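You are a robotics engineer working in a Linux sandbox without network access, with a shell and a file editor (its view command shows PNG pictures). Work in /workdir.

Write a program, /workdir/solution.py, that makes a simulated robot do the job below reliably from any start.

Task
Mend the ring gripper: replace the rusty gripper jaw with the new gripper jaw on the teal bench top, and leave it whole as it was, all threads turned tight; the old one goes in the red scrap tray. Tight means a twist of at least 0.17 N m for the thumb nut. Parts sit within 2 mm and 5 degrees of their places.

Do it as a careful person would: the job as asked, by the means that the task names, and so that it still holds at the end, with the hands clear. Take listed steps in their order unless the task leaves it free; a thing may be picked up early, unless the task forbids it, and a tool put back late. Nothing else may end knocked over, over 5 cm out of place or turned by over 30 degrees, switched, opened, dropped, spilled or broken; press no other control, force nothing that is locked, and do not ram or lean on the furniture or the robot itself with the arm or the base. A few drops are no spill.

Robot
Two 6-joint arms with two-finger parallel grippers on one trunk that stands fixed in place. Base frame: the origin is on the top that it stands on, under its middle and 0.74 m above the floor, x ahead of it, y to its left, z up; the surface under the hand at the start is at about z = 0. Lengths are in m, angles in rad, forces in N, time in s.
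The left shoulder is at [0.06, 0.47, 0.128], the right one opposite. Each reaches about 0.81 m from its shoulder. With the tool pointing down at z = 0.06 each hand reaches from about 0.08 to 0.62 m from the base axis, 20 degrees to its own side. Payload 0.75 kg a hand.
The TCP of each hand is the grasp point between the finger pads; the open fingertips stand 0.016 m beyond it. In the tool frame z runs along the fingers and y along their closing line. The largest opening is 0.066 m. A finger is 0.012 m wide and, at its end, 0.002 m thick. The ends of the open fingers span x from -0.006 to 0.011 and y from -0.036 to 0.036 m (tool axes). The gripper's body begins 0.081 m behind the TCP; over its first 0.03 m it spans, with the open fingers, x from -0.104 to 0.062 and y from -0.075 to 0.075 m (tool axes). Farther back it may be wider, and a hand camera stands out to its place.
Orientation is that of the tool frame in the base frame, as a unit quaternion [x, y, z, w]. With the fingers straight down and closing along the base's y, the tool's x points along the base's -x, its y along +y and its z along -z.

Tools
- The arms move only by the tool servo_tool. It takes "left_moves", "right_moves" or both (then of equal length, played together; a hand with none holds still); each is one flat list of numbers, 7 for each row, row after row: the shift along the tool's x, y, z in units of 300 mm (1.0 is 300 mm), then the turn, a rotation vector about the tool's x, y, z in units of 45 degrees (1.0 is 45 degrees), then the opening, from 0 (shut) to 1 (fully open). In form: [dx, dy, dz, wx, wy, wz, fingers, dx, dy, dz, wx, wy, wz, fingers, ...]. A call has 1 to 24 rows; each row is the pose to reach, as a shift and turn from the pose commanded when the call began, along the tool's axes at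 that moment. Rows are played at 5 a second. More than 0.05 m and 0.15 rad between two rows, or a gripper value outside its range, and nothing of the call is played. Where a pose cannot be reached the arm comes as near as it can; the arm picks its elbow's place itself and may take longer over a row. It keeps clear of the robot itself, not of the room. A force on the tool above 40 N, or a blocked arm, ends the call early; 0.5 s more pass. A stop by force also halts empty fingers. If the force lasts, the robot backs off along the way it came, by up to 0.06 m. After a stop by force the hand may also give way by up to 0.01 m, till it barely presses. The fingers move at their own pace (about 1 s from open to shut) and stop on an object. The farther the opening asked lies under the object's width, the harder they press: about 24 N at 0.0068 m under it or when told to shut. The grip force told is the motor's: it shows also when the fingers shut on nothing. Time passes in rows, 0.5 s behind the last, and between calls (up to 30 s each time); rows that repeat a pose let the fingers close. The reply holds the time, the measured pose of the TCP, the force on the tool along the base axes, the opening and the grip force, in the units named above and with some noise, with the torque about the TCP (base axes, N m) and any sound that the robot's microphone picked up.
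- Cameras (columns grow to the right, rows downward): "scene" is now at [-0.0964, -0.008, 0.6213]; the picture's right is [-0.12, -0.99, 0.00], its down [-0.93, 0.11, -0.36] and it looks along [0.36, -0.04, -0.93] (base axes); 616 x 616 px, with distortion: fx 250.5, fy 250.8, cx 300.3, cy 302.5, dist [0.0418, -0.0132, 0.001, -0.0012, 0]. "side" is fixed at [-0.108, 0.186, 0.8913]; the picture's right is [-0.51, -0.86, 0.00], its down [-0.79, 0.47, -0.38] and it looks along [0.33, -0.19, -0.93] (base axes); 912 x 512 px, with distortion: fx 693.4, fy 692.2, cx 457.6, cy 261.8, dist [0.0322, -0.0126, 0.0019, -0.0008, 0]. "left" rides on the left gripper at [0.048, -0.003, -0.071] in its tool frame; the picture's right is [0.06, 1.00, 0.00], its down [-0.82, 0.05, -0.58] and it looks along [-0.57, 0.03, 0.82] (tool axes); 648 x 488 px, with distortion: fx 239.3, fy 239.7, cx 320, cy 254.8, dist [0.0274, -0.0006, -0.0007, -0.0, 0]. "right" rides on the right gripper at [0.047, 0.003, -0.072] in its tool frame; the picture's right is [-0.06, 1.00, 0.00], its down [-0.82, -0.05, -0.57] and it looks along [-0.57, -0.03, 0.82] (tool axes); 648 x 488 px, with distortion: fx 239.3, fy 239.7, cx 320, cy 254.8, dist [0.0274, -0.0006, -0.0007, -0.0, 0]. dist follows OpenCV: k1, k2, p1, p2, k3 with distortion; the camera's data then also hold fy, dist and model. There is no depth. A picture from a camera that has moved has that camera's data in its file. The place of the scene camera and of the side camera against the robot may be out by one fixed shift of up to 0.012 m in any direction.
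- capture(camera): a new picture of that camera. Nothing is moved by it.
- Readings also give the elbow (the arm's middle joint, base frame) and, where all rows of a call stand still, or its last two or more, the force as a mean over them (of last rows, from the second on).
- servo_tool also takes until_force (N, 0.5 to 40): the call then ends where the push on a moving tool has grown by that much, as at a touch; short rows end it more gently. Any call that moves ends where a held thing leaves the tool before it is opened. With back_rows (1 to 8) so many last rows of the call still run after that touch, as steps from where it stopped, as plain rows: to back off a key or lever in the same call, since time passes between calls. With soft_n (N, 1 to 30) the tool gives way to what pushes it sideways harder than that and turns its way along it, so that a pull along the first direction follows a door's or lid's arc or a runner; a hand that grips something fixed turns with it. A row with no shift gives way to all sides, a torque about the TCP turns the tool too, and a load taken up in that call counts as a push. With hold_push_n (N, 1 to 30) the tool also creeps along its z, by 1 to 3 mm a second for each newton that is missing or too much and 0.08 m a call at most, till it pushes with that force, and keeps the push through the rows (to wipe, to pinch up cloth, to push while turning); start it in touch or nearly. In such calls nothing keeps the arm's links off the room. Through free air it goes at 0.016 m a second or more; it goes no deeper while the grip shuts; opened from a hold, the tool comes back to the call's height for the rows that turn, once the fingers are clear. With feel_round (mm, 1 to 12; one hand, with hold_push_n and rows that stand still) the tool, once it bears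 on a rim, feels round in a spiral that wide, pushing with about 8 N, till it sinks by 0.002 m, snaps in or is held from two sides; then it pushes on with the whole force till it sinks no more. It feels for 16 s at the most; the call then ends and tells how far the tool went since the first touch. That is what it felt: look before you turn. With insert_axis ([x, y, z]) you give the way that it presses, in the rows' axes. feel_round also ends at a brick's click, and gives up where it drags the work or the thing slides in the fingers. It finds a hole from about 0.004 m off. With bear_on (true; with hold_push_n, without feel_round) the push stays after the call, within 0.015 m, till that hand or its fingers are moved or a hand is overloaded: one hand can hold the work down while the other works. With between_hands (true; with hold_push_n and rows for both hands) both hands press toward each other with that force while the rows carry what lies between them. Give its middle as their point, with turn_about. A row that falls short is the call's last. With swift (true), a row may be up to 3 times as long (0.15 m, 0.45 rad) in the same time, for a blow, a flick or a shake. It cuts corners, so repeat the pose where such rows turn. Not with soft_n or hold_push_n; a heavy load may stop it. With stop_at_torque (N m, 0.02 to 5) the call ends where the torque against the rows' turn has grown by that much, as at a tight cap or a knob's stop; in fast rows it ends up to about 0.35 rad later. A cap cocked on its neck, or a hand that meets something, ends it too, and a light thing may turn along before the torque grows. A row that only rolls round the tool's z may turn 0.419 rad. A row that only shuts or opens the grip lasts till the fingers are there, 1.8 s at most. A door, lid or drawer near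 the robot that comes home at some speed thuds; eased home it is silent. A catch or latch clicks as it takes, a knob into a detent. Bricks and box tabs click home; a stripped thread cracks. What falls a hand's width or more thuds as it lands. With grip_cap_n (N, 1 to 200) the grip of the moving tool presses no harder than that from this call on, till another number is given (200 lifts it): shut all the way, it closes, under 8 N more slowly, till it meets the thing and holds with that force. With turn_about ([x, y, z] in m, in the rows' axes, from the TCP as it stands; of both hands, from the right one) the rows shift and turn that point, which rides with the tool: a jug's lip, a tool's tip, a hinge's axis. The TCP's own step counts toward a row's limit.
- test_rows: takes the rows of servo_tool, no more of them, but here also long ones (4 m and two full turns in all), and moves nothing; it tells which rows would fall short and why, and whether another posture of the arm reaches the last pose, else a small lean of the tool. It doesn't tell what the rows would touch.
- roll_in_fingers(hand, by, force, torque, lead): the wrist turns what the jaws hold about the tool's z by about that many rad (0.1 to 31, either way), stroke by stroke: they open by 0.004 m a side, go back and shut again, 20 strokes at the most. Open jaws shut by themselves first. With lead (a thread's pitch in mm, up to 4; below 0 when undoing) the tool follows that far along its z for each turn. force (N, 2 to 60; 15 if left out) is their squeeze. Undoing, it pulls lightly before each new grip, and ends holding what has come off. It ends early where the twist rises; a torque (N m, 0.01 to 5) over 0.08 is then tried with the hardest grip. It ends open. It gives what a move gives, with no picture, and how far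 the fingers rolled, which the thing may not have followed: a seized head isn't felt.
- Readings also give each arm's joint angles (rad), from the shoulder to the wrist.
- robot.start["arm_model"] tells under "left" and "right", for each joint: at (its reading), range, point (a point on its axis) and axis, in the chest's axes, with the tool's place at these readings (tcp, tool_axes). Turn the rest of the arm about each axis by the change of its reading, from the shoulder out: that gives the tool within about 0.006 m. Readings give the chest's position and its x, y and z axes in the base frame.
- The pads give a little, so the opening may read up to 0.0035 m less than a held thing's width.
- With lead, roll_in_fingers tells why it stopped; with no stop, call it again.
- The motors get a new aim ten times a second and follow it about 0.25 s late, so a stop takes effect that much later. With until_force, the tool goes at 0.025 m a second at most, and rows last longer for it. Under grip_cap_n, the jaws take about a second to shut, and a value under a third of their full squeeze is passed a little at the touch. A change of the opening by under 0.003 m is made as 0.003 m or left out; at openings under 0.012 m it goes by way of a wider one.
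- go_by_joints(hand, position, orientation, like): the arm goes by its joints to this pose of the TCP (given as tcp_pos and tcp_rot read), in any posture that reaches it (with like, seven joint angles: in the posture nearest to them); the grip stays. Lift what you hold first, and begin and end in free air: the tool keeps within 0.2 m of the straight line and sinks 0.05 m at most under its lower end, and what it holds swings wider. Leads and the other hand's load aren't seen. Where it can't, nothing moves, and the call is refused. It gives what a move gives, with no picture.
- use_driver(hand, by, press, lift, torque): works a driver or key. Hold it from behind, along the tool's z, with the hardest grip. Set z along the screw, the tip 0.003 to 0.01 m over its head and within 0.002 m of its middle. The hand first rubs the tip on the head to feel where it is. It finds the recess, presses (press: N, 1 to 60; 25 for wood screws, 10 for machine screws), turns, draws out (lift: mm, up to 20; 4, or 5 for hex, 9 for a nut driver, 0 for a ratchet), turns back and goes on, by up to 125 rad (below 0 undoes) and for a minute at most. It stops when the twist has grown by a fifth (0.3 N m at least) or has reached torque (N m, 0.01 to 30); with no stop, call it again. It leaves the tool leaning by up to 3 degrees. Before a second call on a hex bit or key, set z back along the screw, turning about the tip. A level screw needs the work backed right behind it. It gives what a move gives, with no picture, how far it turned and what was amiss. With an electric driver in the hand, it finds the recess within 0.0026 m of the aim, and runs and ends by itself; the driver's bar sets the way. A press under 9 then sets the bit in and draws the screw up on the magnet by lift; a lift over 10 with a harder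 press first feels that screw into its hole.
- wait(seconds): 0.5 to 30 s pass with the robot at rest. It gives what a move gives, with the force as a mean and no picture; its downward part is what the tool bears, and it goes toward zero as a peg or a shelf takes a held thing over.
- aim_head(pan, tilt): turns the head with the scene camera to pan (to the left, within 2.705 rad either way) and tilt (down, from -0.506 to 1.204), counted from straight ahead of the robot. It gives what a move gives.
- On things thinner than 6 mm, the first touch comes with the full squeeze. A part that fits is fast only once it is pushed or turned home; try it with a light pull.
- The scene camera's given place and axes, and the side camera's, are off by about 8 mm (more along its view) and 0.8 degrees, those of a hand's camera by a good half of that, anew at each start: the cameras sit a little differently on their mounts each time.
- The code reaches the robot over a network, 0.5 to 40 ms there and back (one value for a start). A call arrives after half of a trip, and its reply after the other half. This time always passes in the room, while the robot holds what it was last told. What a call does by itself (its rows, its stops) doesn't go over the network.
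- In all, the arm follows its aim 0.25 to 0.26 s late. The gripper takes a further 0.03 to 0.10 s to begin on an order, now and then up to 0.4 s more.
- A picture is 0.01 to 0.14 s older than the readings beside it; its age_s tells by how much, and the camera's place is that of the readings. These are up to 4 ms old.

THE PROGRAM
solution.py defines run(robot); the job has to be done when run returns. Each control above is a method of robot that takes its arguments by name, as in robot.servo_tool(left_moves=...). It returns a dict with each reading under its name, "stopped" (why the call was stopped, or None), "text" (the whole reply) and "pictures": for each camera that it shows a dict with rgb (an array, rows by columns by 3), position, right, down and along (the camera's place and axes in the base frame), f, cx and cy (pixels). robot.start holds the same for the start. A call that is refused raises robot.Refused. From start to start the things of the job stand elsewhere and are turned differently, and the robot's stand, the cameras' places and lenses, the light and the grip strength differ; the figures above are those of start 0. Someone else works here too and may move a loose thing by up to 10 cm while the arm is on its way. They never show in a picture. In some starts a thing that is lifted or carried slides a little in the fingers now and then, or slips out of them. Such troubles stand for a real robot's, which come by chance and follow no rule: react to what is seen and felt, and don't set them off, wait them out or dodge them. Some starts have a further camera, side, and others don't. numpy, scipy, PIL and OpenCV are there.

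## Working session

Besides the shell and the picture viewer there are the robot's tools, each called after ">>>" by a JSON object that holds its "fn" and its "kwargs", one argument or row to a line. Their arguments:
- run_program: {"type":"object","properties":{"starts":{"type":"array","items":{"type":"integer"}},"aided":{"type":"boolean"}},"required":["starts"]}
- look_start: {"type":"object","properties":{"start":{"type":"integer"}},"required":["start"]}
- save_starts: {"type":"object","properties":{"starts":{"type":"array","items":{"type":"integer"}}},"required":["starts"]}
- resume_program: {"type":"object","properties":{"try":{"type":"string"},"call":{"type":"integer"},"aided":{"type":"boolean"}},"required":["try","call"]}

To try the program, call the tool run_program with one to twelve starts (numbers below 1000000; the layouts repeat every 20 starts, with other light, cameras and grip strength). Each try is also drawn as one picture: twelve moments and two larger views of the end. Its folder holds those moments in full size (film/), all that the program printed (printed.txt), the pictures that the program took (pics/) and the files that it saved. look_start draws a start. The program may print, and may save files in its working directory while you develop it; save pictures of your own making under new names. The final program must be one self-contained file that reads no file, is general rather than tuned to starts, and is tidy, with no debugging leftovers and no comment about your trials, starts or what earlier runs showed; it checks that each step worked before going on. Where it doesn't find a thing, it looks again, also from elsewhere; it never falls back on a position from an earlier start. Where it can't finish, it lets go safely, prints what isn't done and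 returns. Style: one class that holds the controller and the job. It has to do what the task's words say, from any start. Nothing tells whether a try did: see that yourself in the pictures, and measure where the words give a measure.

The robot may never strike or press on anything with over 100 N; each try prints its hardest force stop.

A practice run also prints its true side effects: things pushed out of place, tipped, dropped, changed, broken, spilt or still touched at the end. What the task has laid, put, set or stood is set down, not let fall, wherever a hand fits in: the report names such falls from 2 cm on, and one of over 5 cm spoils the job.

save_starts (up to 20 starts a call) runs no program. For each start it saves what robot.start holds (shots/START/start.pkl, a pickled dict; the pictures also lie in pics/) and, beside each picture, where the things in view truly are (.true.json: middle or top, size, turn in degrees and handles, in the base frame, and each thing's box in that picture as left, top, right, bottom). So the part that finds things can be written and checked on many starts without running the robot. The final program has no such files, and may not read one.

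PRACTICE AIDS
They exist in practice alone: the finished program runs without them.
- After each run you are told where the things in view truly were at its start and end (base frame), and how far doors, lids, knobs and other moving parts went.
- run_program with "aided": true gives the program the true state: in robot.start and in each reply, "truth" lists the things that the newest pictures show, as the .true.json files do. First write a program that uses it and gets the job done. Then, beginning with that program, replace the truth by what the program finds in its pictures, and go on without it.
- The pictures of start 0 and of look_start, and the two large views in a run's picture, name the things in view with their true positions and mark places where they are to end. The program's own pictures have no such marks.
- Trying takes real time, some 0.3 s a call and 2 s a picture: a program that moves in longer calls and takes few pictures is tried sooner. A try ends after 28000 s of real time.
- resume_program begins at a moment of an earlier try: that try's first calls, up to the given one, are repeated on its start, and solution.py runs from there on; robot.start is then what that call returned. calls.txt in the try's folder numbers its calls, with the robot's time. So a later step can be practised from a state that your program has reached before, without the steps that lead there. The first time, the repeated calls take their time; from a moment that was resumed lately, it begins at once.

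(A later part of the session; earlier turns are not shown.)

```bash
cd /workdir && ls && wc -l part*.py job.py && cat part1.py
```

```text
__pycache__
an1.py
an10.py
an11.py
an12.py
an13.py
an14.py
an15.py
an16.py
an17.py
an18.py
an19.py
an2.py
an20.py
an21.py
an22.py
an23.py
an24.py
an25.py
an26.py
an27.py
an28.py
an29.py
an3.py
an30.py
an31.py
an32.py
an33.py
an4.py
an5.py
an6.py
an7.py
an8.py
an9.py
band.pkl
base.py
build.sh
calls.py
ck.py
core.py
core_v1.py
db.py
dbg.py
dbv.py
dev.py
devjob.py
drift.py
e1.py
e2.py
e3.py
ed.py
fb.py
fing.pkl
fitgeo.py
g2.py
geo.py
hb.py
hb2.py
hb3.py
hb4.py
hs.py
hv.py
hw.py
ins.py
job.py
job_v025.py
kin.pkl
layouts.txt
lf.py
mb.py
mkbench.py
mkfirst.py
mock.py
mont.py
moved.py
ov.py
part1.py
part2.py
part2_v022.py
part2_v024.py
part2_v025.py
part3.py
part4.py
part4_v022.py
part4_v024.py
part4_v025.py
pics
replay.pkl
runs
sb.py
shots
slides.py
solution.py
start0
tr.sh
v
vis.py
   140 part1.py
   469 part2.py
   403 part2_v022.py
   438 part2_v024.py
   456 part2_v025.py
   106 part3.py
   939 part4.py
   787 part4_v022.py
   895 part4_v024.py
   903 part4_v025.py
  1654 job.py
  7190 total
"""Replaces the rusty jaw of the ring gripper.

All places are reckoned in a frame that is tied to the ring gripper as the scene camera first sees it. The
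hand cameras measure the arms' errors against it, and every part is measured by fitting its edges.
"""
import itertools
from functools import partial
from types import SimpleNamespace as Record

import cv2
import numpy as np
from numpy.linalg import inv, norm

MM, DEG, TURN = 0.001, np.pi / 180, 2 * np.pi
HANDS = ('left', 'right')
SAME = np.eye(4)
NO_FIT = Record(pose=None, share=0.0, count=0)

# ---- The robot ------------------------------------------------------------------------------
JOINTS = [0, 1, 3, 4, 5, 6]                                 # the readings that belong to real joints
FRICTION = np.array([2, 19, 7.0, 1.5, 3.5, 6.0]) * 1e-3     # lag of a moving joint behind its aim
SAG = np.array([12, 32, 22, 30, 18, 22]) * 1e-3             # most that a joint hangs below its aim
JERK = np.array([1.3, 3, 2.5, 1.5, 2, 2.5]) * 1e-3          # scatter of a joint's small steps
FULL_OPENING, REACH = 66 * MM, (180 * MM, 560 * MM)
FINGER = np.array([[9.1, 0.19, 15.5], [-0.89, -0.11, 14.74],        # corners of a finger's outline:
                   [15.34, 17.73, -20], [-15.8, 3.99, -25]]) * MM   # two at the tip, two farther up
FINGER_BALLS = np.array([(x, radius, z, radius) for z, radius, back, front in (
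    (14, 1.5, 0.5, 7.5), (9, 2.2, -1, 8), (4, 3, -2, 8), (-3, 4.5, -3, 8), (-12, 7, -4, 7), (-28, 12, -4, 4),
    (-50, 17, -3, 3)) for x in np.linspace(back, front, 3)]) * MM
HAND_BALLS = np.array([[0, 55, -88, 28], [0, -55, -88, 28], [0, 0, -90, 30], [45, 0, -80, 20], [-45, 0, -125, 26],
                       [-82, 12, -120, 28], [-82, -12, -120, 28], [0, 0, -150, 40], [0, 0, -200, 45]]) * MM

# ---- The ring gripper, in its own frame -----------------------------------------------------
STUDS = [45 * MM * np.array([np.cos(a), np.sin(a)]) for a in np.radians([90, 210, 330])]
SLOTS = np.radians([30, 150, 270])
JAW_RADIUS, JAW_SEAT, COVER_SEAT, RING_SEAT, NUT_SEAT = 25.5 * MM, 42 * MM, 60 * MM, 65 * MM, 69 * MM
PITCH, THREAD = 1 * MM, 6 * MM
TRAY_FLOOR = 4 * MM

# ---- Ways of working ------------------------------------------------------------------------
MARGIN, OVERHEAD, HOVER = 8 * MM, 15 * MM, 50 * MM          # room kept beside things, over them, and before a grip
LEAN, SLANT = 56 * DEG, 22 * DEG                            # most that the fingers, and their closing line, may tilt
CLEAR, GIVE = 2.5 * MM, 0.010                               # height before a landing; the shoulder's lag at a touch
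BENCH_GRID = np.stack(np.meshgrid(np.arange(-20, 60), np.arange(-60, 60), 0), -1)[:, :, 0] * 10 * MM
NUT_GRIP, NUT_OPENING = 104 * MM, 32 * MM                   # height of the tool at a nut; the fingers between strokes
SNATCH = 400                                                # rank of the holds that are the last resort
SEATING_TORQUE, TIGHT_TORQUE = 0.10, 0.125                  # a nut meets its seat; the wrist's reading at a tight one

# ---- Colours, as bounds on log(red / green), log(green / blue) and brightness against the bench's
TINTS = dict(teal=((-1.0, -0.2), (-0.35, 0.3), (0.2, 9)), orange=((0.3, 1.0), (0.55, 2.5), (0.35, 9)),
             red=((0.55, 2.0), (-0.4, 0.35), (0.15, 9)), brass=((-0.6, 0.4), (0.4, 2.5), (0.15, 9)),
             rust=((0.2, 0.8), (0.1, 0.7), (0.1, 0.9)), steel=((-0.17, 0.17), (-0.2, 0.2), (0.65, 9)))
PURITY = dict(brass=0.25, rust=0.4, red=0.1, orange=0.08, steel=0.05)   # least share of a thing that shows its colour


class Trouble(Exception):
    """A step of the job did not work."""


# ---- Poses ----------------------------------------------------------------------------------
def frame(place=(0, 0, 0), turn=(0, 0, 0)):
    pose = np.eye(4)
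    pose[:3, :3] = cv2.Rodrigues(np.array(turn, float))[0]
    pose[:3, 3] = place
    return pose


def standing(x, y, z=0.0, yaw=0.0):
    return frame((x, y, z), (0, 0, yaw))


def pointing_down(place, yaw):
    """Tool pose with the fingers down and the hand's camera looking toward yaw."""
    return frame(place, (0, 0, yaw)) @ np.diag([-1.0, 1, -1, 1])


def turn_of(pose):
    r = pose[:3, :3]
    axis = np.array([r[2, 1] - r[1, 2], r[0, 2] - r[2, 0], r[1, 0] - r[0, 1]]) / 2
    sine, cosine = norm(axis), (np.trace(r) - 1) / 2
    if cosine < -0.9:
        return cv2.Rodrigues(r)[0].ravel()
    return axis * (np.arctan2(sine, cosine) / sine if sine > 1e-9 else 1)


def yaw_of(pose):
    return np.arctan2(pose[1, 0], pose[0, 0])


def heading(tool):
    """The yaw toward which the hand's camera looks."""
    return np.arctan2(-tool[0, 1], tool[1, 1])


def tilt_of(pose):
    return np.arccos(np.clip(pose[2, 2], -1, 1))


def wrapped(angle, period=TURN):
    return (angle + period / 2) % period - period / 2


def gap(pose, goal):
    """Shift and turn, in the axes of the common frame, that take pose to goal."""
    return np.r_[goal[:3, 3] - pose[:3, 3], turn_of(goal @ inv(pose))]


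def nudged(pose, step):
    moved = frame(turn=step[3:]) @ pose
    moved[:3, 3] = pose[:3, 3] + step[:3]
    return moved


def lifted(pose, height):
    return frame((0, 0, height)) @ pose


def tipped(pose, tilt):
    """The pose turned about a level axis through its origin till it has this tilt."""
    axis = np.cross((0, 0, 1), pose[:3, 2])
    return nudged(pose, np.r_[0, 0, 0, axis / max(norm(axis), 1e-9) * (tilt - tilt_of(pose))])


def placed(pose, points):
    return np.asarray(points) @ pose[:3, :3].T + pose[:3, 3]


def lever(pivot, point):
    """The matrix that takes a small shift and turn at pivot to the same motion at point."""
    matrix = np.eye(6)
    matrix[:3, 3:] = np.cross(np.eye(3), point - pivot).T
    return matrix


def spread(shift, turn, axes=SAME):
    """Covariance of a pose from its standard deviations along and about the given axes."""
    both = np.kron(np.eye(2), axes[:3, :3])
    return both @ np.diag(np.r_[np.broadcast_to(shift, 3), np.broadcast_to(turn, 3)] ** 2) @ both.T
```

```bash
cd /workdir && sed -n 1,330p part4.py
```

```text
class RingGripperRepair:
    """The controller of both arms and the job they do."""

    def __init__(self, robot):
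        self.robot = robot
        self.arms = [self.make_arm(hand) for hand in HANDS]
        self.read(robot.start)
        for arm in self.arms:
            arm.aim = arm.angles
        self.fixture, self.scene_mount, self.bench = SAME, SAME, None
        self.furniture = MAST + [(SHOULDER, standing(*arm.points[0, :2])) for arm in self.arms]
        self.nuts = [thing(f'thumb nut {i + 1}', NUT, 'brass', standing(*stud, NUT_SEAT)) for i, stud in enumerate(STUDS)]
        self.ring = thing('guard ring', RING, 'orange', standing(0, 0, RING_SEAT))
        self.cover = thing('jaw cover', COVER, 'steel', standing(0, 0, COVER_SEAT))
        self.jaws = [thing('jaw', JAW, 'steel', standing(0, 0, JAW_SEAT, slot) @ frame((JAW_RADIUS, 0, 0))) for slot in SLOTS]
        self.rusty_jaw, self.new_jaw = None, thing('new jaw', JAW, 'steel')
        self.tray = thing('scrap tray', TRAY, 'red')
        self.things = [*self.nuts, self.ring, self.cover, *self.jaws, self.new_jaw, self.tray]

    # ---- The job --------------------------------------------------------------------------------
    def run(self):
        steps = [('find the ring gripper', self.prepare)]
        steps += [(f'take off the {part.name}', partial(self.take_off, part)) for part in (*self.nuts, self.ring, self.cover)]
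        steps += [('find the rusty jaw', self.find_rust), ('put the rusty jaw in the tray', self.scrap)]
        steps += [(f'fit the {part.name}', partial(self.fit, part)) for part in (self.new_jaw, self.cover, self.ring)]
        steps += [(f'screw on the {nut.name}', partial(self.screw_on, nut)) for nut in self.nuts]
        steps += [('check the ring gripper', self.check_whole)]
        while steps and self.attempt(*steps[0]):
            steps.pop(0)
        self.attempt('get the hands clear', self.finish)
        print('Not done: ' + '; '.join(name for name, _ in steps) if steps else 'The ring gripper is mended.')

    def attempt(self, name, step, tries=16):
        for _ in range(tries):
            try:
                self.loosen_empty_hand()
                step()
                return True
            except Exception as trouble:
                print(f'Trying to {name}: {trouble}')
        return False

    def prepare(self):
        for self.arm in self.arms:
            self.go(self.parking())
        self.survey()
        self.arm = min(self.arms, key=lambda arm: norm(arm.points[0, :2] - self.fixture[:2, 3]))
        self.use(self.arm)

    def take_off(self, part):
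        if part.state == 'lost':
            self.find(part)
        if part.kind is NUT and part.state in ('home', 'threaded'):
            self.unscrew(part)
        if part.state != 'held' and centre_of(part.kind.form, part.pose)[2] > 45 * MM:
            self.fetch(part)
        if part.state == 'held':
            self.put_aside(part)

    def find_rust(self):
        for yaw in (None, 0, 120 * DEG, -120 * DEG):
            view = self.visit(self.fixture[:3, 3] + (0, 0, COVER_SEAT), yaw)
            rust = tinted(view, 'rust')
            shares = [rust[covered(view, [(JAW.form, jaw.pose)]) & ~view.blind].sum() for jaw in self.jaws]
            if view.located and max(shares) > 150 + 3 * sorted(shares)[1]:
                self.rusty_jaw = self.jaws[int(np.argmax(shares))]
                self.rusty_jaw.name, self.rusty_jaw.tint = 'rusty jaw', 'rust'
                self.new_jaw.seat = self.rusty_jaw.seat
                return
        raise Trouble('no jaw looks rustier than the others')

    def scrap(self):
        jaw, tray = self.rusty_jaw, self.tray
        for part in (tray, jaw):
            if part.state == 'lost':
                self.find(part)
        if not self.in_tray(jaw) or jaw.fallen and self.ways(jaw, JAW.grips + JAW.pinches, [jaw.pose], 1 * MM):
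            goal = self.bring(jaw, [standing(*placed(tray.pose, (x * MM, 0, 0))[:2], TRAY_FLOOR, yaw)
                                    for x in (0, 25, -25) for yaw in np.arange(8) * TURN / 8])
            self.travel(lifted(goal, HOVER) @ inv(jaw.held))
            self.confirm(self.look(), tray)
            self.set_down(goal)
            self.confirm(self.leave(jaw), jaw)
        view = self.visit(tray.pose[:3, 3])
        self.confirm(view, tray)
        self.confirm(view, jaw)
        if not self.in_tray(jaw):
            raise Trouble('the rusty jaw is not in the tray')

    def in_tray(self, part):
        place = placed(inv(self.tray.pose), centre_of(part.kind.form, part.pose))
        return part.state == 'loose' and (np.abs(place) < np.array([60, 45, 36]) * MM).all()

    def fit(self, part):
        seat = self.fixture @ part.seat
        self.bring(part, [seat])
        self.insert(part, seat)
        self.set_down(seat)
        self.look()
        if part.pose[2, 3] > seat[2, 3] + 3.5 * MM:
            raise Trouble(f'the {part.name} sticks above its seat')
        self.check_seat(self.leave(part), part)

    def check_seat(self, view, part):
        """Goes by the majority of three views, from different sides, on whether a part sits in its place."""
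        seat, votes = self.fixture @ part.seat, [self.sits(view, part)]
        for yaw in heading(self.tool()) + np.radians([90, -90]):
            if len(votes) < 2 or votes[0] != votes[1]:
                view = self.visit(seat[:3, 3], yaw)
                votes.append(self.sits(view, part))
        if not votes[-1]:
            self.confirm(view, part)
            raise Trouble(f'the {part.name} does not sit in its place')
        part.state, part.pose = 'home', seat

    def sits(self, view, part):
        fit = fit_pose(view, [(part.kind.form, SAME)], self.fixture @ part.seat, spread(0.2 * MM, 0.2 * DEG),
                       self.solids(part), (3, 2, 2))
        return view.located and fit.share > 0.6 and fit.count > 15

    def check_whole(self):
        unsure = [*self.nuts, self.ring]
        for yaw in np.radians([0, 120, -120]):
            view = self.visit(self.fixture[:3, 3] + (0, 0, NUT_GRIP), yaw)
            unsure = [part for part in unsure if not self.sits(view, part)]
            if not unsure:
                return
        raise Trouble(f'the {unsure[0].name} is not seen in its place')

    def finish(self):
        if self.arm.load:
            self.put_aside(self.arm.load)
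        self.travel(self.parking())

    # ---- Nuts -----------------------------------------------------------------------------------
    def unscrew(self, nut):
        """Turns a nut off, stroke by stroke, and ends holding it."""
        first, last = self.wrist_span(nut)
        left = THREAD - self.reach_nut(nut, first)
        for count in range(40):
            stroke, ahead = last - first, 1 * MM
            if count < 2:
                stroke, ahead = min(stroke, 0.8 * (count + 1)), 3 * MM
            elif left > 0.6 * stroke * PITCH / TURN:
                stroke = min(stroke, left / PITCH * TURN - stroke / 2)
            self.grip_nut(nut, first, ahead)
            self.roll(stroke)
            left -= stroke / TURN * PITCH
            nut.pose = lifted(self.fixture @ nut.seat, min(THREAD - left, THREAD))
            if left < 2 * PITCH and self.comes_off(nut):
                self.lift(nut)
                return
            self.let_go(NUT_OPENING)
            if left < -2 * PITCH:
                break
        raise Trouble(f'the {nut.name} does not come off')

    def screw_on(self, nut):
        if nut.state != 'threaded':
            self.bring(nut, [self.fixture @ nut.seat @ standing(0, 0, 0, yaw) for yaw in np.arange(12) * TURN / 12])
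        first, last = self.wrist_span(nut)
        if nut.state == 'held':
            self.start_thread(nut, first, last)
            left = THREAD - (last - first) / TURN * PITCH
        else:
            left = self.reach_nut(nut, last) - 0.6 * MM
        while left > -3 * PITCH:
            stroke = min(last - first, max(left, 0) / PITCH * TURN + 1.7)
            self.grip_nut(nut, last, 1 * MM)
            met_seat = self.roll(-stroke, stop_at_torque=SEATING_TORQUE)['stopped']
            self.let_go(NUT_OPENING)
            left -= stroke / TURN * PITCH
            nut.pose = lifted(self.fixture @ nut.seat, max(left, 0))
            if (met_seat or left < -1.5 * PITCH) and self.tighten(nut, (first + last) / 2):
                nut.pose = self.fixture @ nut.seat
                return self.check_seat(self.leave(nut, 'threaded'), nut)
        raise Trouble(f'the {nut.name} does not get tight')

    def start_thread(self, nut, first, last):
        """Sets the held nut on its stud and turns it till a light pull no longer lifts it."""
        self.insert(nut, standing(*(self.fixture @ nut.seat)[:3, 3], last - heading(inv(nut.held))))
        self.roll(first - last)
        if self.comes_off(nut):
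            self.lift(nut)
            self.put_aside(nut)
            raise Trouble(f'the thread of the {nut.name} did not take')
        self.let_go(NUT_OPENING)
        nut.state = 'threaded'

    def tighten(self, nut, yaw):
        """Quick, short strokes that end with the fingers slipping; tells whether the nut stood up to them."""
        torques = []
        for _ in range(6):
            self.grip_nut(nut, yaw + 0.2, 3 * MM)
            torques.append(self.roll(-0.4)[self.arm.hand + '_wrist_torque'][2])
            self.let_go(NUT_OPENING)
        return np.mean(torques[2:]) > TIGHT_TORQUE

    def wrist_span(self, nut):
        """The first and last heading of the longest turn that the hand has room for over a nut's stud."""
        place, step = np.r_[(self.fixture @ nut.seat)[:2, 3], NUT_GRIP], TURN / 36
        free = [self.access(self.arm, pointing_down(place, i * step), hand_balls(NUT_OPENING), nut) > MARGIN for i in range(36)]
        runs = [(len(list(itertools.takewhile(bool, np.roll(free, -i)))), i) for i in range(36)]
        length, start = max(runs)
        if length < 10:
            raise Trouble(f'there is no room to turn the {nut.name}')
        return start * step, (start + length - 1) * step

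    def over_nut(self, nut, yaw, ahead):
        return pointing_down(np.r_[(self.fixture @ nut.seat)[:2, 3], NUT_GRIP], yaw) @ frame((-ahead, 0, 0))

    def reach_nut(self, nut, yaw):
        """Brings the open fingers down round a nut on its stud; returns how high it stands over its seat."""
        tool, seat = self.over_nut(nut, yaw, 1 * MM), self.fixture @ nut.seat
        height = np.clip(nut.pose[2, 3] - seat[2, 3], 0, THREAD)
        self.set_fingers(NUT_OPENING)
        self.travel(lifted(tool, 35 * MM))
        self.confirm(self.look(), nut)
        if not self.over_seat(nut, nut.pose, 4 * MM):
            nut.state = 'loose'
            raise Trouble(f'the {nut.name} is not on its stud')
        nut.pose = lifted(seat, height)
        self.lower(tool)
        self.look()
        nut.state = 'threaded'
        return height

    def grip_nut(self, nut, yaw, ahead):
        arm, tool = self.arm, self.over_nut(nut, yaw, ahead)
        angles = angles_for(arm, tool)
        if angles is None:
            raise Trouble(f'the wrist does not reach round the {nut.name}')
        self.roll((angles[5] - arm.angles[5]) * np.sign(slope_at(arm)[5, 5]))
        self.trim(tool, tolerances(0.9, 1.8, 1.2, 4))
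        self.grip(nut, NUT.grips[0])

    def comes_off(self, nut):
        """Pulls lightly at the gripped nut, and tells whether it follows."""
        before, angles = self.tool(), self.arm.angles
        for pull, least in ((8 * MM, 0.45 * MM), (13 * MM, 2 * MM)):
            self.dip(angles, -pull)
            if self.tool()[2, 3] < before[2, 3] + least:
                return False
        if nut.state != 'held':
            nut.pose = lifted(self.fixture @ nut.seat, THREAD)
            self.take(nut, before)
        return True

    # ---- Handling parts -------------------------------------------------------------------------
    def bring(self, part, goals):
        """Gets a part into a hand that can take it to one of the goals, if need be by way of the bench."""
        wanted = self.ways(part, part.kind.grips, goals[:1] if part.kind is NUT else goals, MARGIN)
        for _ in range(6):
            if part.state != 'held':
                self.fetch(part, wanted)
            balls = hand_balls(part.hold.opening, part)
            for goal in goals if self.well_held(part) else ():
                if self.access(self.arm, goal @ inv(part.held), balls, part) > MARGIN / 2:
                    return goal
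            self.put_aside(part, wanted)
        raise Trouble(f'no grip takes the {part.name} to its place')

    def well_held(self, part):
        miss = gap(part.held, inv(part.hold.pose))
        if part.kind is NUT:
            straight = norm(miss[:2]) < 2.5 * MM and norm(part.held[:2, 2]) < 4 * DEG
        else:
            straight = norm(miss[:2]) < 6 * MM and norm(miss[3:]) < 12 * DEG
        return part.seen and part.hold.rank == 0 and straight and abs(miss[2]) < 7 * MM

    def gripping(self, part, pose, hold):
        """The tool pose of a hold on a part, with the finger tips kept off what the part lies on."""
        floor = placed(pose, part.kind.form.corners)[:, 2].min()
        return raised(pose @ hold.pose, hand_balls(hold.opening), floor + 1.5 * MM)

    def ways(self, part, holds, poses, margin):
        """The pairs of arm and hold that keep this margin at one of these poses of a part; the best come first."""
        ways = []
        for arm, hold in itertools.product(self.arms, holds):
            spare, tool = max(((self.access(arm, tool, hand_balls(hold.opening), part), tool) for tool in
                               (self.gripping(part, pose, hold) for pose in poses)), key=lambda one: one[0])
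            if spare > margin:
                wound = angles_for(arm, tool)[5] * arm.axes[5, 2] * (part.kind is NUT)
                stretch = max(norm(tool[:2, 3] - arm.points[0, :2]) - np.mean(REACH), 0)
                ease = min(spare, 2 * MARGIN) + (3 * (arm is self.arm) + wound) * MM - stretch / 10
                ways.append(Record(arm=arm, hold=hold, order=(spare < 1 * MM, hold.rank, -ease)))
        return sorted(ways, key=lambda way: way.order)

    def fetch(self, part, wanted=()):
        """Picks a part up."""
        if part.state == 'lost':
            self.find(part)
        way = self.choose_way(part, wanted)
        hold, part.misses = way.hold, part.misses + 1
        self.use(way.arm)
        self.set_fingers(hold.opening)
        self.travel(lifted(self.gripping(part, part.pose, hold), HOVER))
        self.confirm(self.look(), part)
        if self.access(way.arm, self.gripping(part, part.pose, hold), hand_balls(hold.opening), part) < -3.5 * MM:
            raise Trouble(f'the {part.name} lies out of the reach of the fingers')
        self.lower(self.gripping(part, part.pose, hold))
        self.confirm(self.look(), part)
        self.trim(self.gripping(part, part.pose, hold), tolerances(0.7, 1.5, 1, 1.2))
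        self.grip(part, hold)
        part.misses, part.decoys = 0, []
        if part.kind is not NUT or not self.over_seat(part, part.pose, 4 * MM):
            self.take(part, self.tool())
        elif not self.comes_off(part):
            part.state = 'threaded'
            raise Trouble(f'the {part.name} is still on its thread')
        self.lift(part)

    def choose_way(self, part, wanted):
        """One of the wanted ways to pick a part up if there is one, and another way after every second miss."""
        def order(way):
            useful = any(way.arm is one.arm and way.hold is one.hold for one in wanted)
            return way.order[0], not useful, useful and way.arm is not wanted[0].arm

        ways = sorted(self.ways(part, part.kind.grips + part.kind.pinches, [part.pose], -2.5 * MM), key=order)
        if part.state == 'loose' and not self.over_seat(part, part.pose, 12 * MM) and (part.misses > 3 or len(ways) < 2):
            ways[2:2] = self.ways(part, snatches(part.kind.form, part.pose), [part.pose], 0)[:2]
        if not ways:
            self.rule_out(part)
            raise Trouble(f'no hand gets at the {part.name}')
        return ways[part.misses // 2 % len(ways)]

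    def grip(self, part, hold):
        self.set_fingers(0)
        if abs(self.arm.opening - hold.width) > hold.slack:
```

```bash
cd /workdir && sed -n 330,640p part4.py
```

```text
        if abs(self.arm.opening - hold.width) > hold.slack:
            if self.arm.opening < 3 * MM:
                self.rule_out(part)
            raise Trouble(f'the fingers did not shut on the {part.name}')
        part.hold = hold

    def take(self, part, tool):
        self.arm.load, part.state = part, 'held'
        part.held = part.gripped = inv(tool) @ part.pose
        self.bench |= norm(BENCH_GRID - centre_of(part.kind.form, part.pose), axis=2) < 55 * MM

    def lift(self, part):
        self.go(lifted(self.tool(), 25 * MM), pace=5 * MM)
        self.look()

    def put_aside(self, part, wanted=()):
        """Sets the held part down on a free piece of the bench, as upright as it can, and where it can be taken again."""
        arm, balls = self.arm, hand_balls(part.hold.opening + 12 * MM, part)
        places = self.free_places(part.kind.space, [arm] + [way.arm for way in wanted[:1]])
        poses = [self.laid(part, yaw) for yaw in heading(self.tool()) + np.arange(8) * TURN / 8]
        for margin, place in itertools.product((2 * MARGIN, MARGIN / 2), places):
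            goals = [frame(place) @ pose for pose in poses]
            goals = [goal for goal in goals if self.access(arm, goal @ inv(part.held), balls, part) > margin]
            for goal in sorted(goals, key=lambda goal: abs(angles_for(arm, goal @ inv(part.held))[5] - arm.angles[5])):
                if self.can_retake(part, goal, wanted, margin):
                    self.bench &= norm(BENCH_GRID - place, axis=2) > 1 * MM
                    self.travel(lifted(goal, HOVER) @ inv(part.held))
                    self.look()
                    self.set_down(goal)
                    return self.confirm(self.leave(part), part)
        raise Trouble(f'there is no room for the {part.name} on the bench')

    def laid(self, part, yaw):
        """The most upright pose in which the held part can be laid on the bench by a hand with about this heading."""
        pose = pointing_down((0, 0, 0), yaw) @ part.held
        tilts = [tilt for tilt in part.kind.tilts if abs(tilt - tilt_of(pose)) < LEAN] or [tilt_of(pose)]
        return grounded(part.kind.form, tipped(pose, tilts[0]))

    def can_retake(self, part, pose, wanted, margin):
        if tilt_of(pose) > SLANT:
            righting = [hold for hold in part.kind.pinches if hold.rank * DEG < tilt_of(pose) - SLANT]
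            rolls = circle(0, 0, 0, margin, 4)[:, :3]
            return all(self.ways(part, righting, [frame(roll) @ pose], margin) for roll in rolls)
        return not wanted or any(self.access(way.arm, pose @ way.hold.pose, hand_balls(way.hold.opening), part) > margin
                                 for way in wanted)

    def set_down(self, goal):
        """Lowers the held part till it rests at goal."""
        self.lower(self.before_landing(goal, CLEAR + 1 * MM))
        self.land(self.arm.load.pose[2, 3] - goal[2, 3] + 2.5 * MM)

    def leave(self, part, state='loose'):
        """Lets go of a part, draws back and takes a look."""
        self.let_go(part.hold.opening + 10 * MM)
        part.state, part.fallen = state, False
        self.go(lifted(self.tool(), 35 * MM), pace=12 * MM)
        return self.look()

    def insert(self, part, seat):
        """Feels the held part past the heights at which it may stick, measuring it anew before each touch."""
        self.travel(lifted(seat, 40 * MM) @ inv(part.held))
        self.look()
        for catch in part.kind.catches:
            goal = lifted(seat, catch)
            self.lower(self.before_landing(goal, CLEAR))
            for attempt in range(16):
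                bias = 0.25 * MM * np.sqrt(max(attempt - 1, 0)) * np.array([np.cos(2.4 * attempt), np.sin(2.4 * attempt), 0])
                self.line_up(frame(bias) @ goal)
                if not self.well_held(part):
                    raise Trouble(f'the {part.name} has slid in the fingers')
                self.land(CLEAR + 3.5 * MM)
                if part.pose[2, 3] < goal[2, 3] - 1.6 * MM:
                    self.look()
                    if part.pose[2, 3] < goal[2, 3] - 1 * MM:
                        break
                self.dip(self.arm.angles, -CLEAR - 1 * MM)
            else:
                raise Trouble(f'the {part.name} does not go in')

    def line_up(self, goal):
        """Brings the held part to where a short landing takes it to goal."""
        part = self.arm.load
        for _ in range(3):
            if not self.look().located:
                raise Trouble('the ring gripper does not show in the picture')
            tool, point = self.before_landing(goal, CLEAR), part.held[:3, 3]
            if self.trim(tool, part.kind.tolerance, point, tries=0):
                return
            self.trim(tool, part.kind.tolerance, point)

    def before_landing(self, goal, height):
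        """The tool pose from which the shoulder alone lowers the held part by height to goal."""
        held = self.arm.load.held
        way = slope_at(self.arm, held[:3, 3])[:, 1]
        return nudged(goal, way * height / way[2]) @ inv(held)

    # ---- Finding things -------------------------------------------------------------------------
    def survey(self):
        """Finds the ring gripper, the bare bench and what stands round it with the scene camera."""
        parts = self.assembly()
        for aim in (None, (0, 1.2), (0.7, 1.1), (-0.7, 1.1), (0, 0.8)):
            if aim:
                self.read(self.robot.aim_head(pan=aim[0], tilt=aim[1]))
            view = self.scene_view()
            guesses = [standing(*place[:2], 0, yaw) for place in patches(view, tinted(view, 'orange'), (15, 200), RING_SEAT)
                       for yaw in np.arange(36) * TURN / 36]
            fit = best_fit(view, parts, guesses, spread((0.01, 0.01, 0.008), np.radians((0.8, 0.8, 8))), (), 8, 6)
            if fit.share > 0.62:
                break
        else:
            raise Trouble('the ring gripper is nowhere to be seen')
        given, level = view.pose, standing(*fit.pose[:2, 3], 0, yaw_of(fit.pose))
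        view.pose = level @ inv(fit.pose) @ view.pose
        centring = inv(find_mast(view))
        view.pose, self.fixture = centring @ view.pose, centring @ level
        self.scene_mount = self.scene_mount @ inv(given) @ view.pose
        for part in self.things:
            if part.state == 'home':
                part.pose = self.fixture @ part.seat
        self.bench = shown(view, cv2.medianBlur(tinted(view, 'teal').astype(np.uint8), 5) > 0, BENCH_GRID)
        self.discover(view, self.tray)
        wall = standing(BENCH_GRID[0, self.bench.sum(0) > 10, 0].max() + 5 * MM, 0)
        leaflet = find_leaflet(view, covered(view, self.solids(), 3))
        self.furniture = self.furniture[:4] + [(WALL, wall)] + ([] if leaflet is None else [(LEAFLET, leaflet)])

    def scene_view(self):
        view = make_view(self.robot.capture(camera='scene')['pictures']['scene'])
        view.pose = view.pose @ self.scene_mount
        return view

    def free_places(self, space, arms):
        """Places of bare bench, this wide around; first those near the hand and in easy reach of the arms."""
        bare = cv2.distanceTransform(np.pad(self.bench, 1).astype(np.uint8), cv2.DIST_L2, 5)[1:-1, 1:-1] * 10 * MM
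        places = BENCH_GRID[::2, ::2][bare[::2, ::2] > space]
        for form, pose in self.solids(self.arm.load):
            places = places[distance_to(form, placed(inv(pose), places * (1, 1, 0) + (0, 0, pose[2, 3]))) > space]
        strain = np.array([np.abs(norm(places[:, :2] - arm.points[0, :2], axis=1) - np.mean(REACH)) for arm in arms])
        cost = sum(norm(places[:, :2] - pose[:2, 3], axis=1) for pose in (self.tool(), self.fixture))
        cost += 4 * np.maximum(strain - 60 * MM, 0).sum(0) + 4 * np.maximum(0.06 - places[:, 0], 0)
        cost += 4 * np.maximum(0.17 - norm(places, axis=1), 0)
        return [places[i] for i in np.argsort(cost) if strain[:, i].max() < np.ptp(REACH) / 2]

    def find(self, part):
        """Looks for a thing where it was last, then where its colour shows, then all over the bench."""
        def places():
            if part.pose is not None:
                yield part.pose[:3, 3] * (1, 1, 0)
                yield from self.sightings(view, part)[:2] if view else ()
            if not self.arm.load:
                self.travel(self.parking())
            yield from self.sightings(self.scene_view(), part)[:4]
            yield from placed(self.fixture, circle(0, 0, 0, 80 * MM, 6)[:, :3])
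            yield from itertools.product((0.3, 0.12, -0.03), (0.3, 0.15, 0, -0.15, -0.3), (0,))

        part.state, view = 'lost', None
        for place in map(np.array, places()):
            if self.viewpoint(place):
                view = self.visit(place)
                if self.discover(view, part):
                    return
        part.decoys = []
        raise Trouble(f'the {part.name} is nowhere to be seen')

    def rule_out(self, part):
        """Has the next search pass over what was taken for a loose part."""
        if part.state == 'loose':
            part.state = 'lost'
            part.decoys.append(part.pose)

    def viewpoint(self, place, facing=None):
        """An arm and a pose of its hand from which the camera sees place past the fingers, or None."""
        for arm in sorted(self.arms, key=lambda arm: arm is not self.arm)[:1 if self.arm.load else 2]:
            way, balls = place[:2] - arm.points[0, :2], hand_balls(FULL_OPENING, arm.load)
            yaws = np.radians([0, 45, -45, 90, -90, 135, -135, 180]) + (np.arctan2(*way[::-1]) if facing is None else facing)
            for back, yaw in itertools.product((-0.02, 0.02) if arm.load else (0.02, -0.03, 0.09), yaws):
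                tool = pointing_down(place, yaw) @ frame((back, 0, 0))
                tool = raised(tool, balls, max(self.level(), place[2] + HOVER))
                eye, target = placed(inv(self.fixture), [placed(tool, arm.mount[:3, 3]), place + (0, 0, 10 * MM)])
                in_view = norm(target[:2]) < 60 * MM or not hidden(target[None], eye, BODY)[0]
                if in_view and self.access(arm, tool, balls, None) > 3 * MARGIN:
                    return arm, tool
        return None

    def visit(self, place, facing=None):
        found = self.viewpoint(place, facing)
        if not found:
            raise Trouble('no hand gets near enough for a look')
        self.use(found[0])
        self.travel(found[1])
        if not self.arm.load:
            self.set_fingers(FULL_OPENING)
        return self.look()

    def sightings(self, view, part):
        """Places where the view shows a patch of a thing's colour that is no other known thing."""
        alike = [(other.kind.form, other.pose) for other in self.things
                 if other is not part and other.state != 'lost' and (other.tint == part.tint or part.tint == 'steel')]
        alike += self.furniture + [(BODY, self.fixture)] if part.tint == 'steel' else self.furniture[4:]
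        return patches(view, tinted(view, part.tint) & ~covered(view, alike, 3), part.kind.area, 15 * MM)

    def discover(self, view, part):
        """Fits a thing, in each way it can lie, to the patches of its colour and to where it was last."""
        kind, eye, others, places = part.kind, view.pose[:3, 3], self.solids(part), []
        rays = [(place - eye) / (place[2] - eye[2]) for place in self.sightings(view, part)[:3]]
        for floor in kind.floors:
            spots = [eye + ray * (floor + 15 * MM - eye[2]) for ray in rays]
            spots += [] if part.pose is None else [centre_of(kind.form, part.pose)]
            places += [(*spot[:2], floor) for spot in spots
                       if floor == 0 or room(frame((*spot[:2], floor)), np.zeros((1, 4)), others) < 15 * MM]
        yaw, fits = yaw_of(part.pose) if kind.holes else 0, []
        for place, poses in itertools.product(places, kind.rests):
            fit = best_fit(view, [(kind.form, SAME)], [standing(*place, yaw) @ pose for pose in poses],
                           self.doubt_about(poses[0], 6 * MM, 8 * DEG), others, 50 if kind.holes else 24, 3)
            if fit.count and self.may_be(view, part, fit.pose):
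                fits.append(fit)
        return bool(fits) and self.accept(view, self.refine(view, part, max(fits, key=merit), 60 * DEG), part)

    def follow(self, view, part):
        """Measures a thing that is about where it was."""
        shapes, others, doubt = [(part.kind.form, SAME)], self.solids(part), self.doubt_about(part.pose, 3 * MM, 4 * DEG)
        fit = max(fit_pose(view, shapes, part.pose, doubt, others),
                  best_fit(view, shapes, [part.pose], doubt, others, 25), key=merit)
        return self.accept(view, self.refine(view, part, fit, 12 * DEG), part)

    def refine(self, view, part, fit, yaw_span):
        """Tries whether a poorly fitting thing rather leans, or lies higher or lower, and finds a flange's yaw."""
        form, others = part.kind.form, self.solids(part)
        centre = frame(centre_of(form, SAME))
        tilts = [(0, 0, 0), *np.vstack([circle(0, 0, 0, tilt * DEG, 8)[:, :3] for tilt in (7, 15)])]
        for _ in range(3):
            if part.kind.holes:
                fit = match_holes(view, form, fit, self.doubt_about(fit.pose, 3 * MM, 4 * DEG), others, yaw_span)
            if fit.share > 0.74 or part.kind is TRAY:
                break
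            guesses = [lifted(fit.pose @ centre @ frame(turn=tilt) @ inv(centre), rise * MM)
                       for tilt in tilts for rise in (-5, 0, 5)]
            rival = best_fit(view, [(form, SAME)], guesses, spread(3 * MM, 4 * DEG), others, 30, 8)
            if better(fit, rival, 0.06) is fit:
                break
            fit = rival
        return fit

    def doubt_about(self, pose, shift, yaw):
        """What stands upright stands truly so; what has fallen over may lean on something."""
        tilt = 0.7 * DEG if min(tilt_of(pose), np.pi - tilt_of(pose)) < 3 * DEG else 4 * DEG
        return spread((shift, shift, 2 * MM), (tilt, tilt, yaw))

    def may_be(self, view, part, pose):
        """Tells that a pose is not in the bench, a decoy's or another such thing's; a lost thing must show its colour."""
        form = part.kind.form
        taken = part.decoys + [other.pose for other in self.things
                               if other.kind is part.kind and other is not part and other.state != 'lost']
        colour = tinted(view, part.tint)[covered(view, [(form, pose)]) & ~view.blind]
        return placed(pose, form.corners)[:, 2].min() > -7 * MM \
            and all(norm(centre_of(form, pose) - centre_of(form, other)) > 12 * MM for other in taken) \
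            and (part.state != 'lost' or colour.sum() > PURITY[part.tint] * colour.size)

    def accept(self, view, fit, part):
        if fit.share < 0.58 or fit.count < (25 if part.state == 'lost' else 16) or not self.may_be(view, part, fit.pose):
            return False
        part.pose = fit.pose
        if part.state == 'lost':
            part.state = 'loose'
        return True

    def confirm(self, view, part):
        """Makes sure that a thing is still where the hand expects it."""
        if part.state == 'home':
            if not view.located:
                raise Trouble('the ring gripper does not show in the picture')
        elif not self.follow(view, part):
            part.state = 'lost'
            self.discover(view, part)
            raise Trouble(f'the {part.name} is not where it was')

    # ---- Room -----------------------------------------------------------------------------------
    def assembly(self):
        return [(BODY, SAME)] + [(part.kind.form, part.seat) for part in self.things if part.state == 'home']

    def solids(self, without=None):
        return [(BODY, self.fixture)] + [(part.kind.form, part.pose) for part in self.things
                                         if part is not without and part.state != 'lost']

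    def level(self):
        """The height at which things can be carried over all that stands on the bench."""
        return OVERHEAD + max(placed(pose, form.corners)[:, 2].max() for form, pose in self.solids(self.arm.load))

    def access(self, arm, tool, balls, part):
        """The room that an arm keeps, from all but the part it deals with, as it comes straight down to this pose."""
        if -tool[2, 2] < np.cos(LEAN) or abs(tool[2, 1]) > np.sin(SLANT) \
                or not REACH[0] < norm(tool[:2, 3] - arm.points[0, :2]) < REACH[1]:
            return -1.0
        top = raised(tool, balls, self.level())
        if angles_for(arm, tool, 0.1) is None or angles_for(arm, top, 0.1) is None:
            return -1.0
        made_for_it = part is None or self.over_seat(part, tool @ pointing_down((0, 0, 0), 0), 12 * MM)
        solids = self.furniture + ([] if made_for_it else self.solids(part))
        return min(room(lifted(tool, height), balls, solids) for height in np.linspace(0, top[2, 3] - tool[2, 3], 3))

    def over_seat(self, part, pose, distance):
        """Tells whether a pose is about upright and within this distance of the plumb line through the part's seat."""
        return part.seat is not None and tilt_of(pose) < 15 * DEG \
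            and norm(pose[:2, 3] - (self.fixture @ part.seat)[:2, 3]) < distance

    def parking(self):
        return pointing_down((0.24, 0.96 * self.arm.points[0, 1], 0.29), 0)

    # ---- Readings and calibration ---------------------------------------------------------------
    def make_arm(self, hand):
        start = self.robot.start
        model = start['arm_model'][hand]
```

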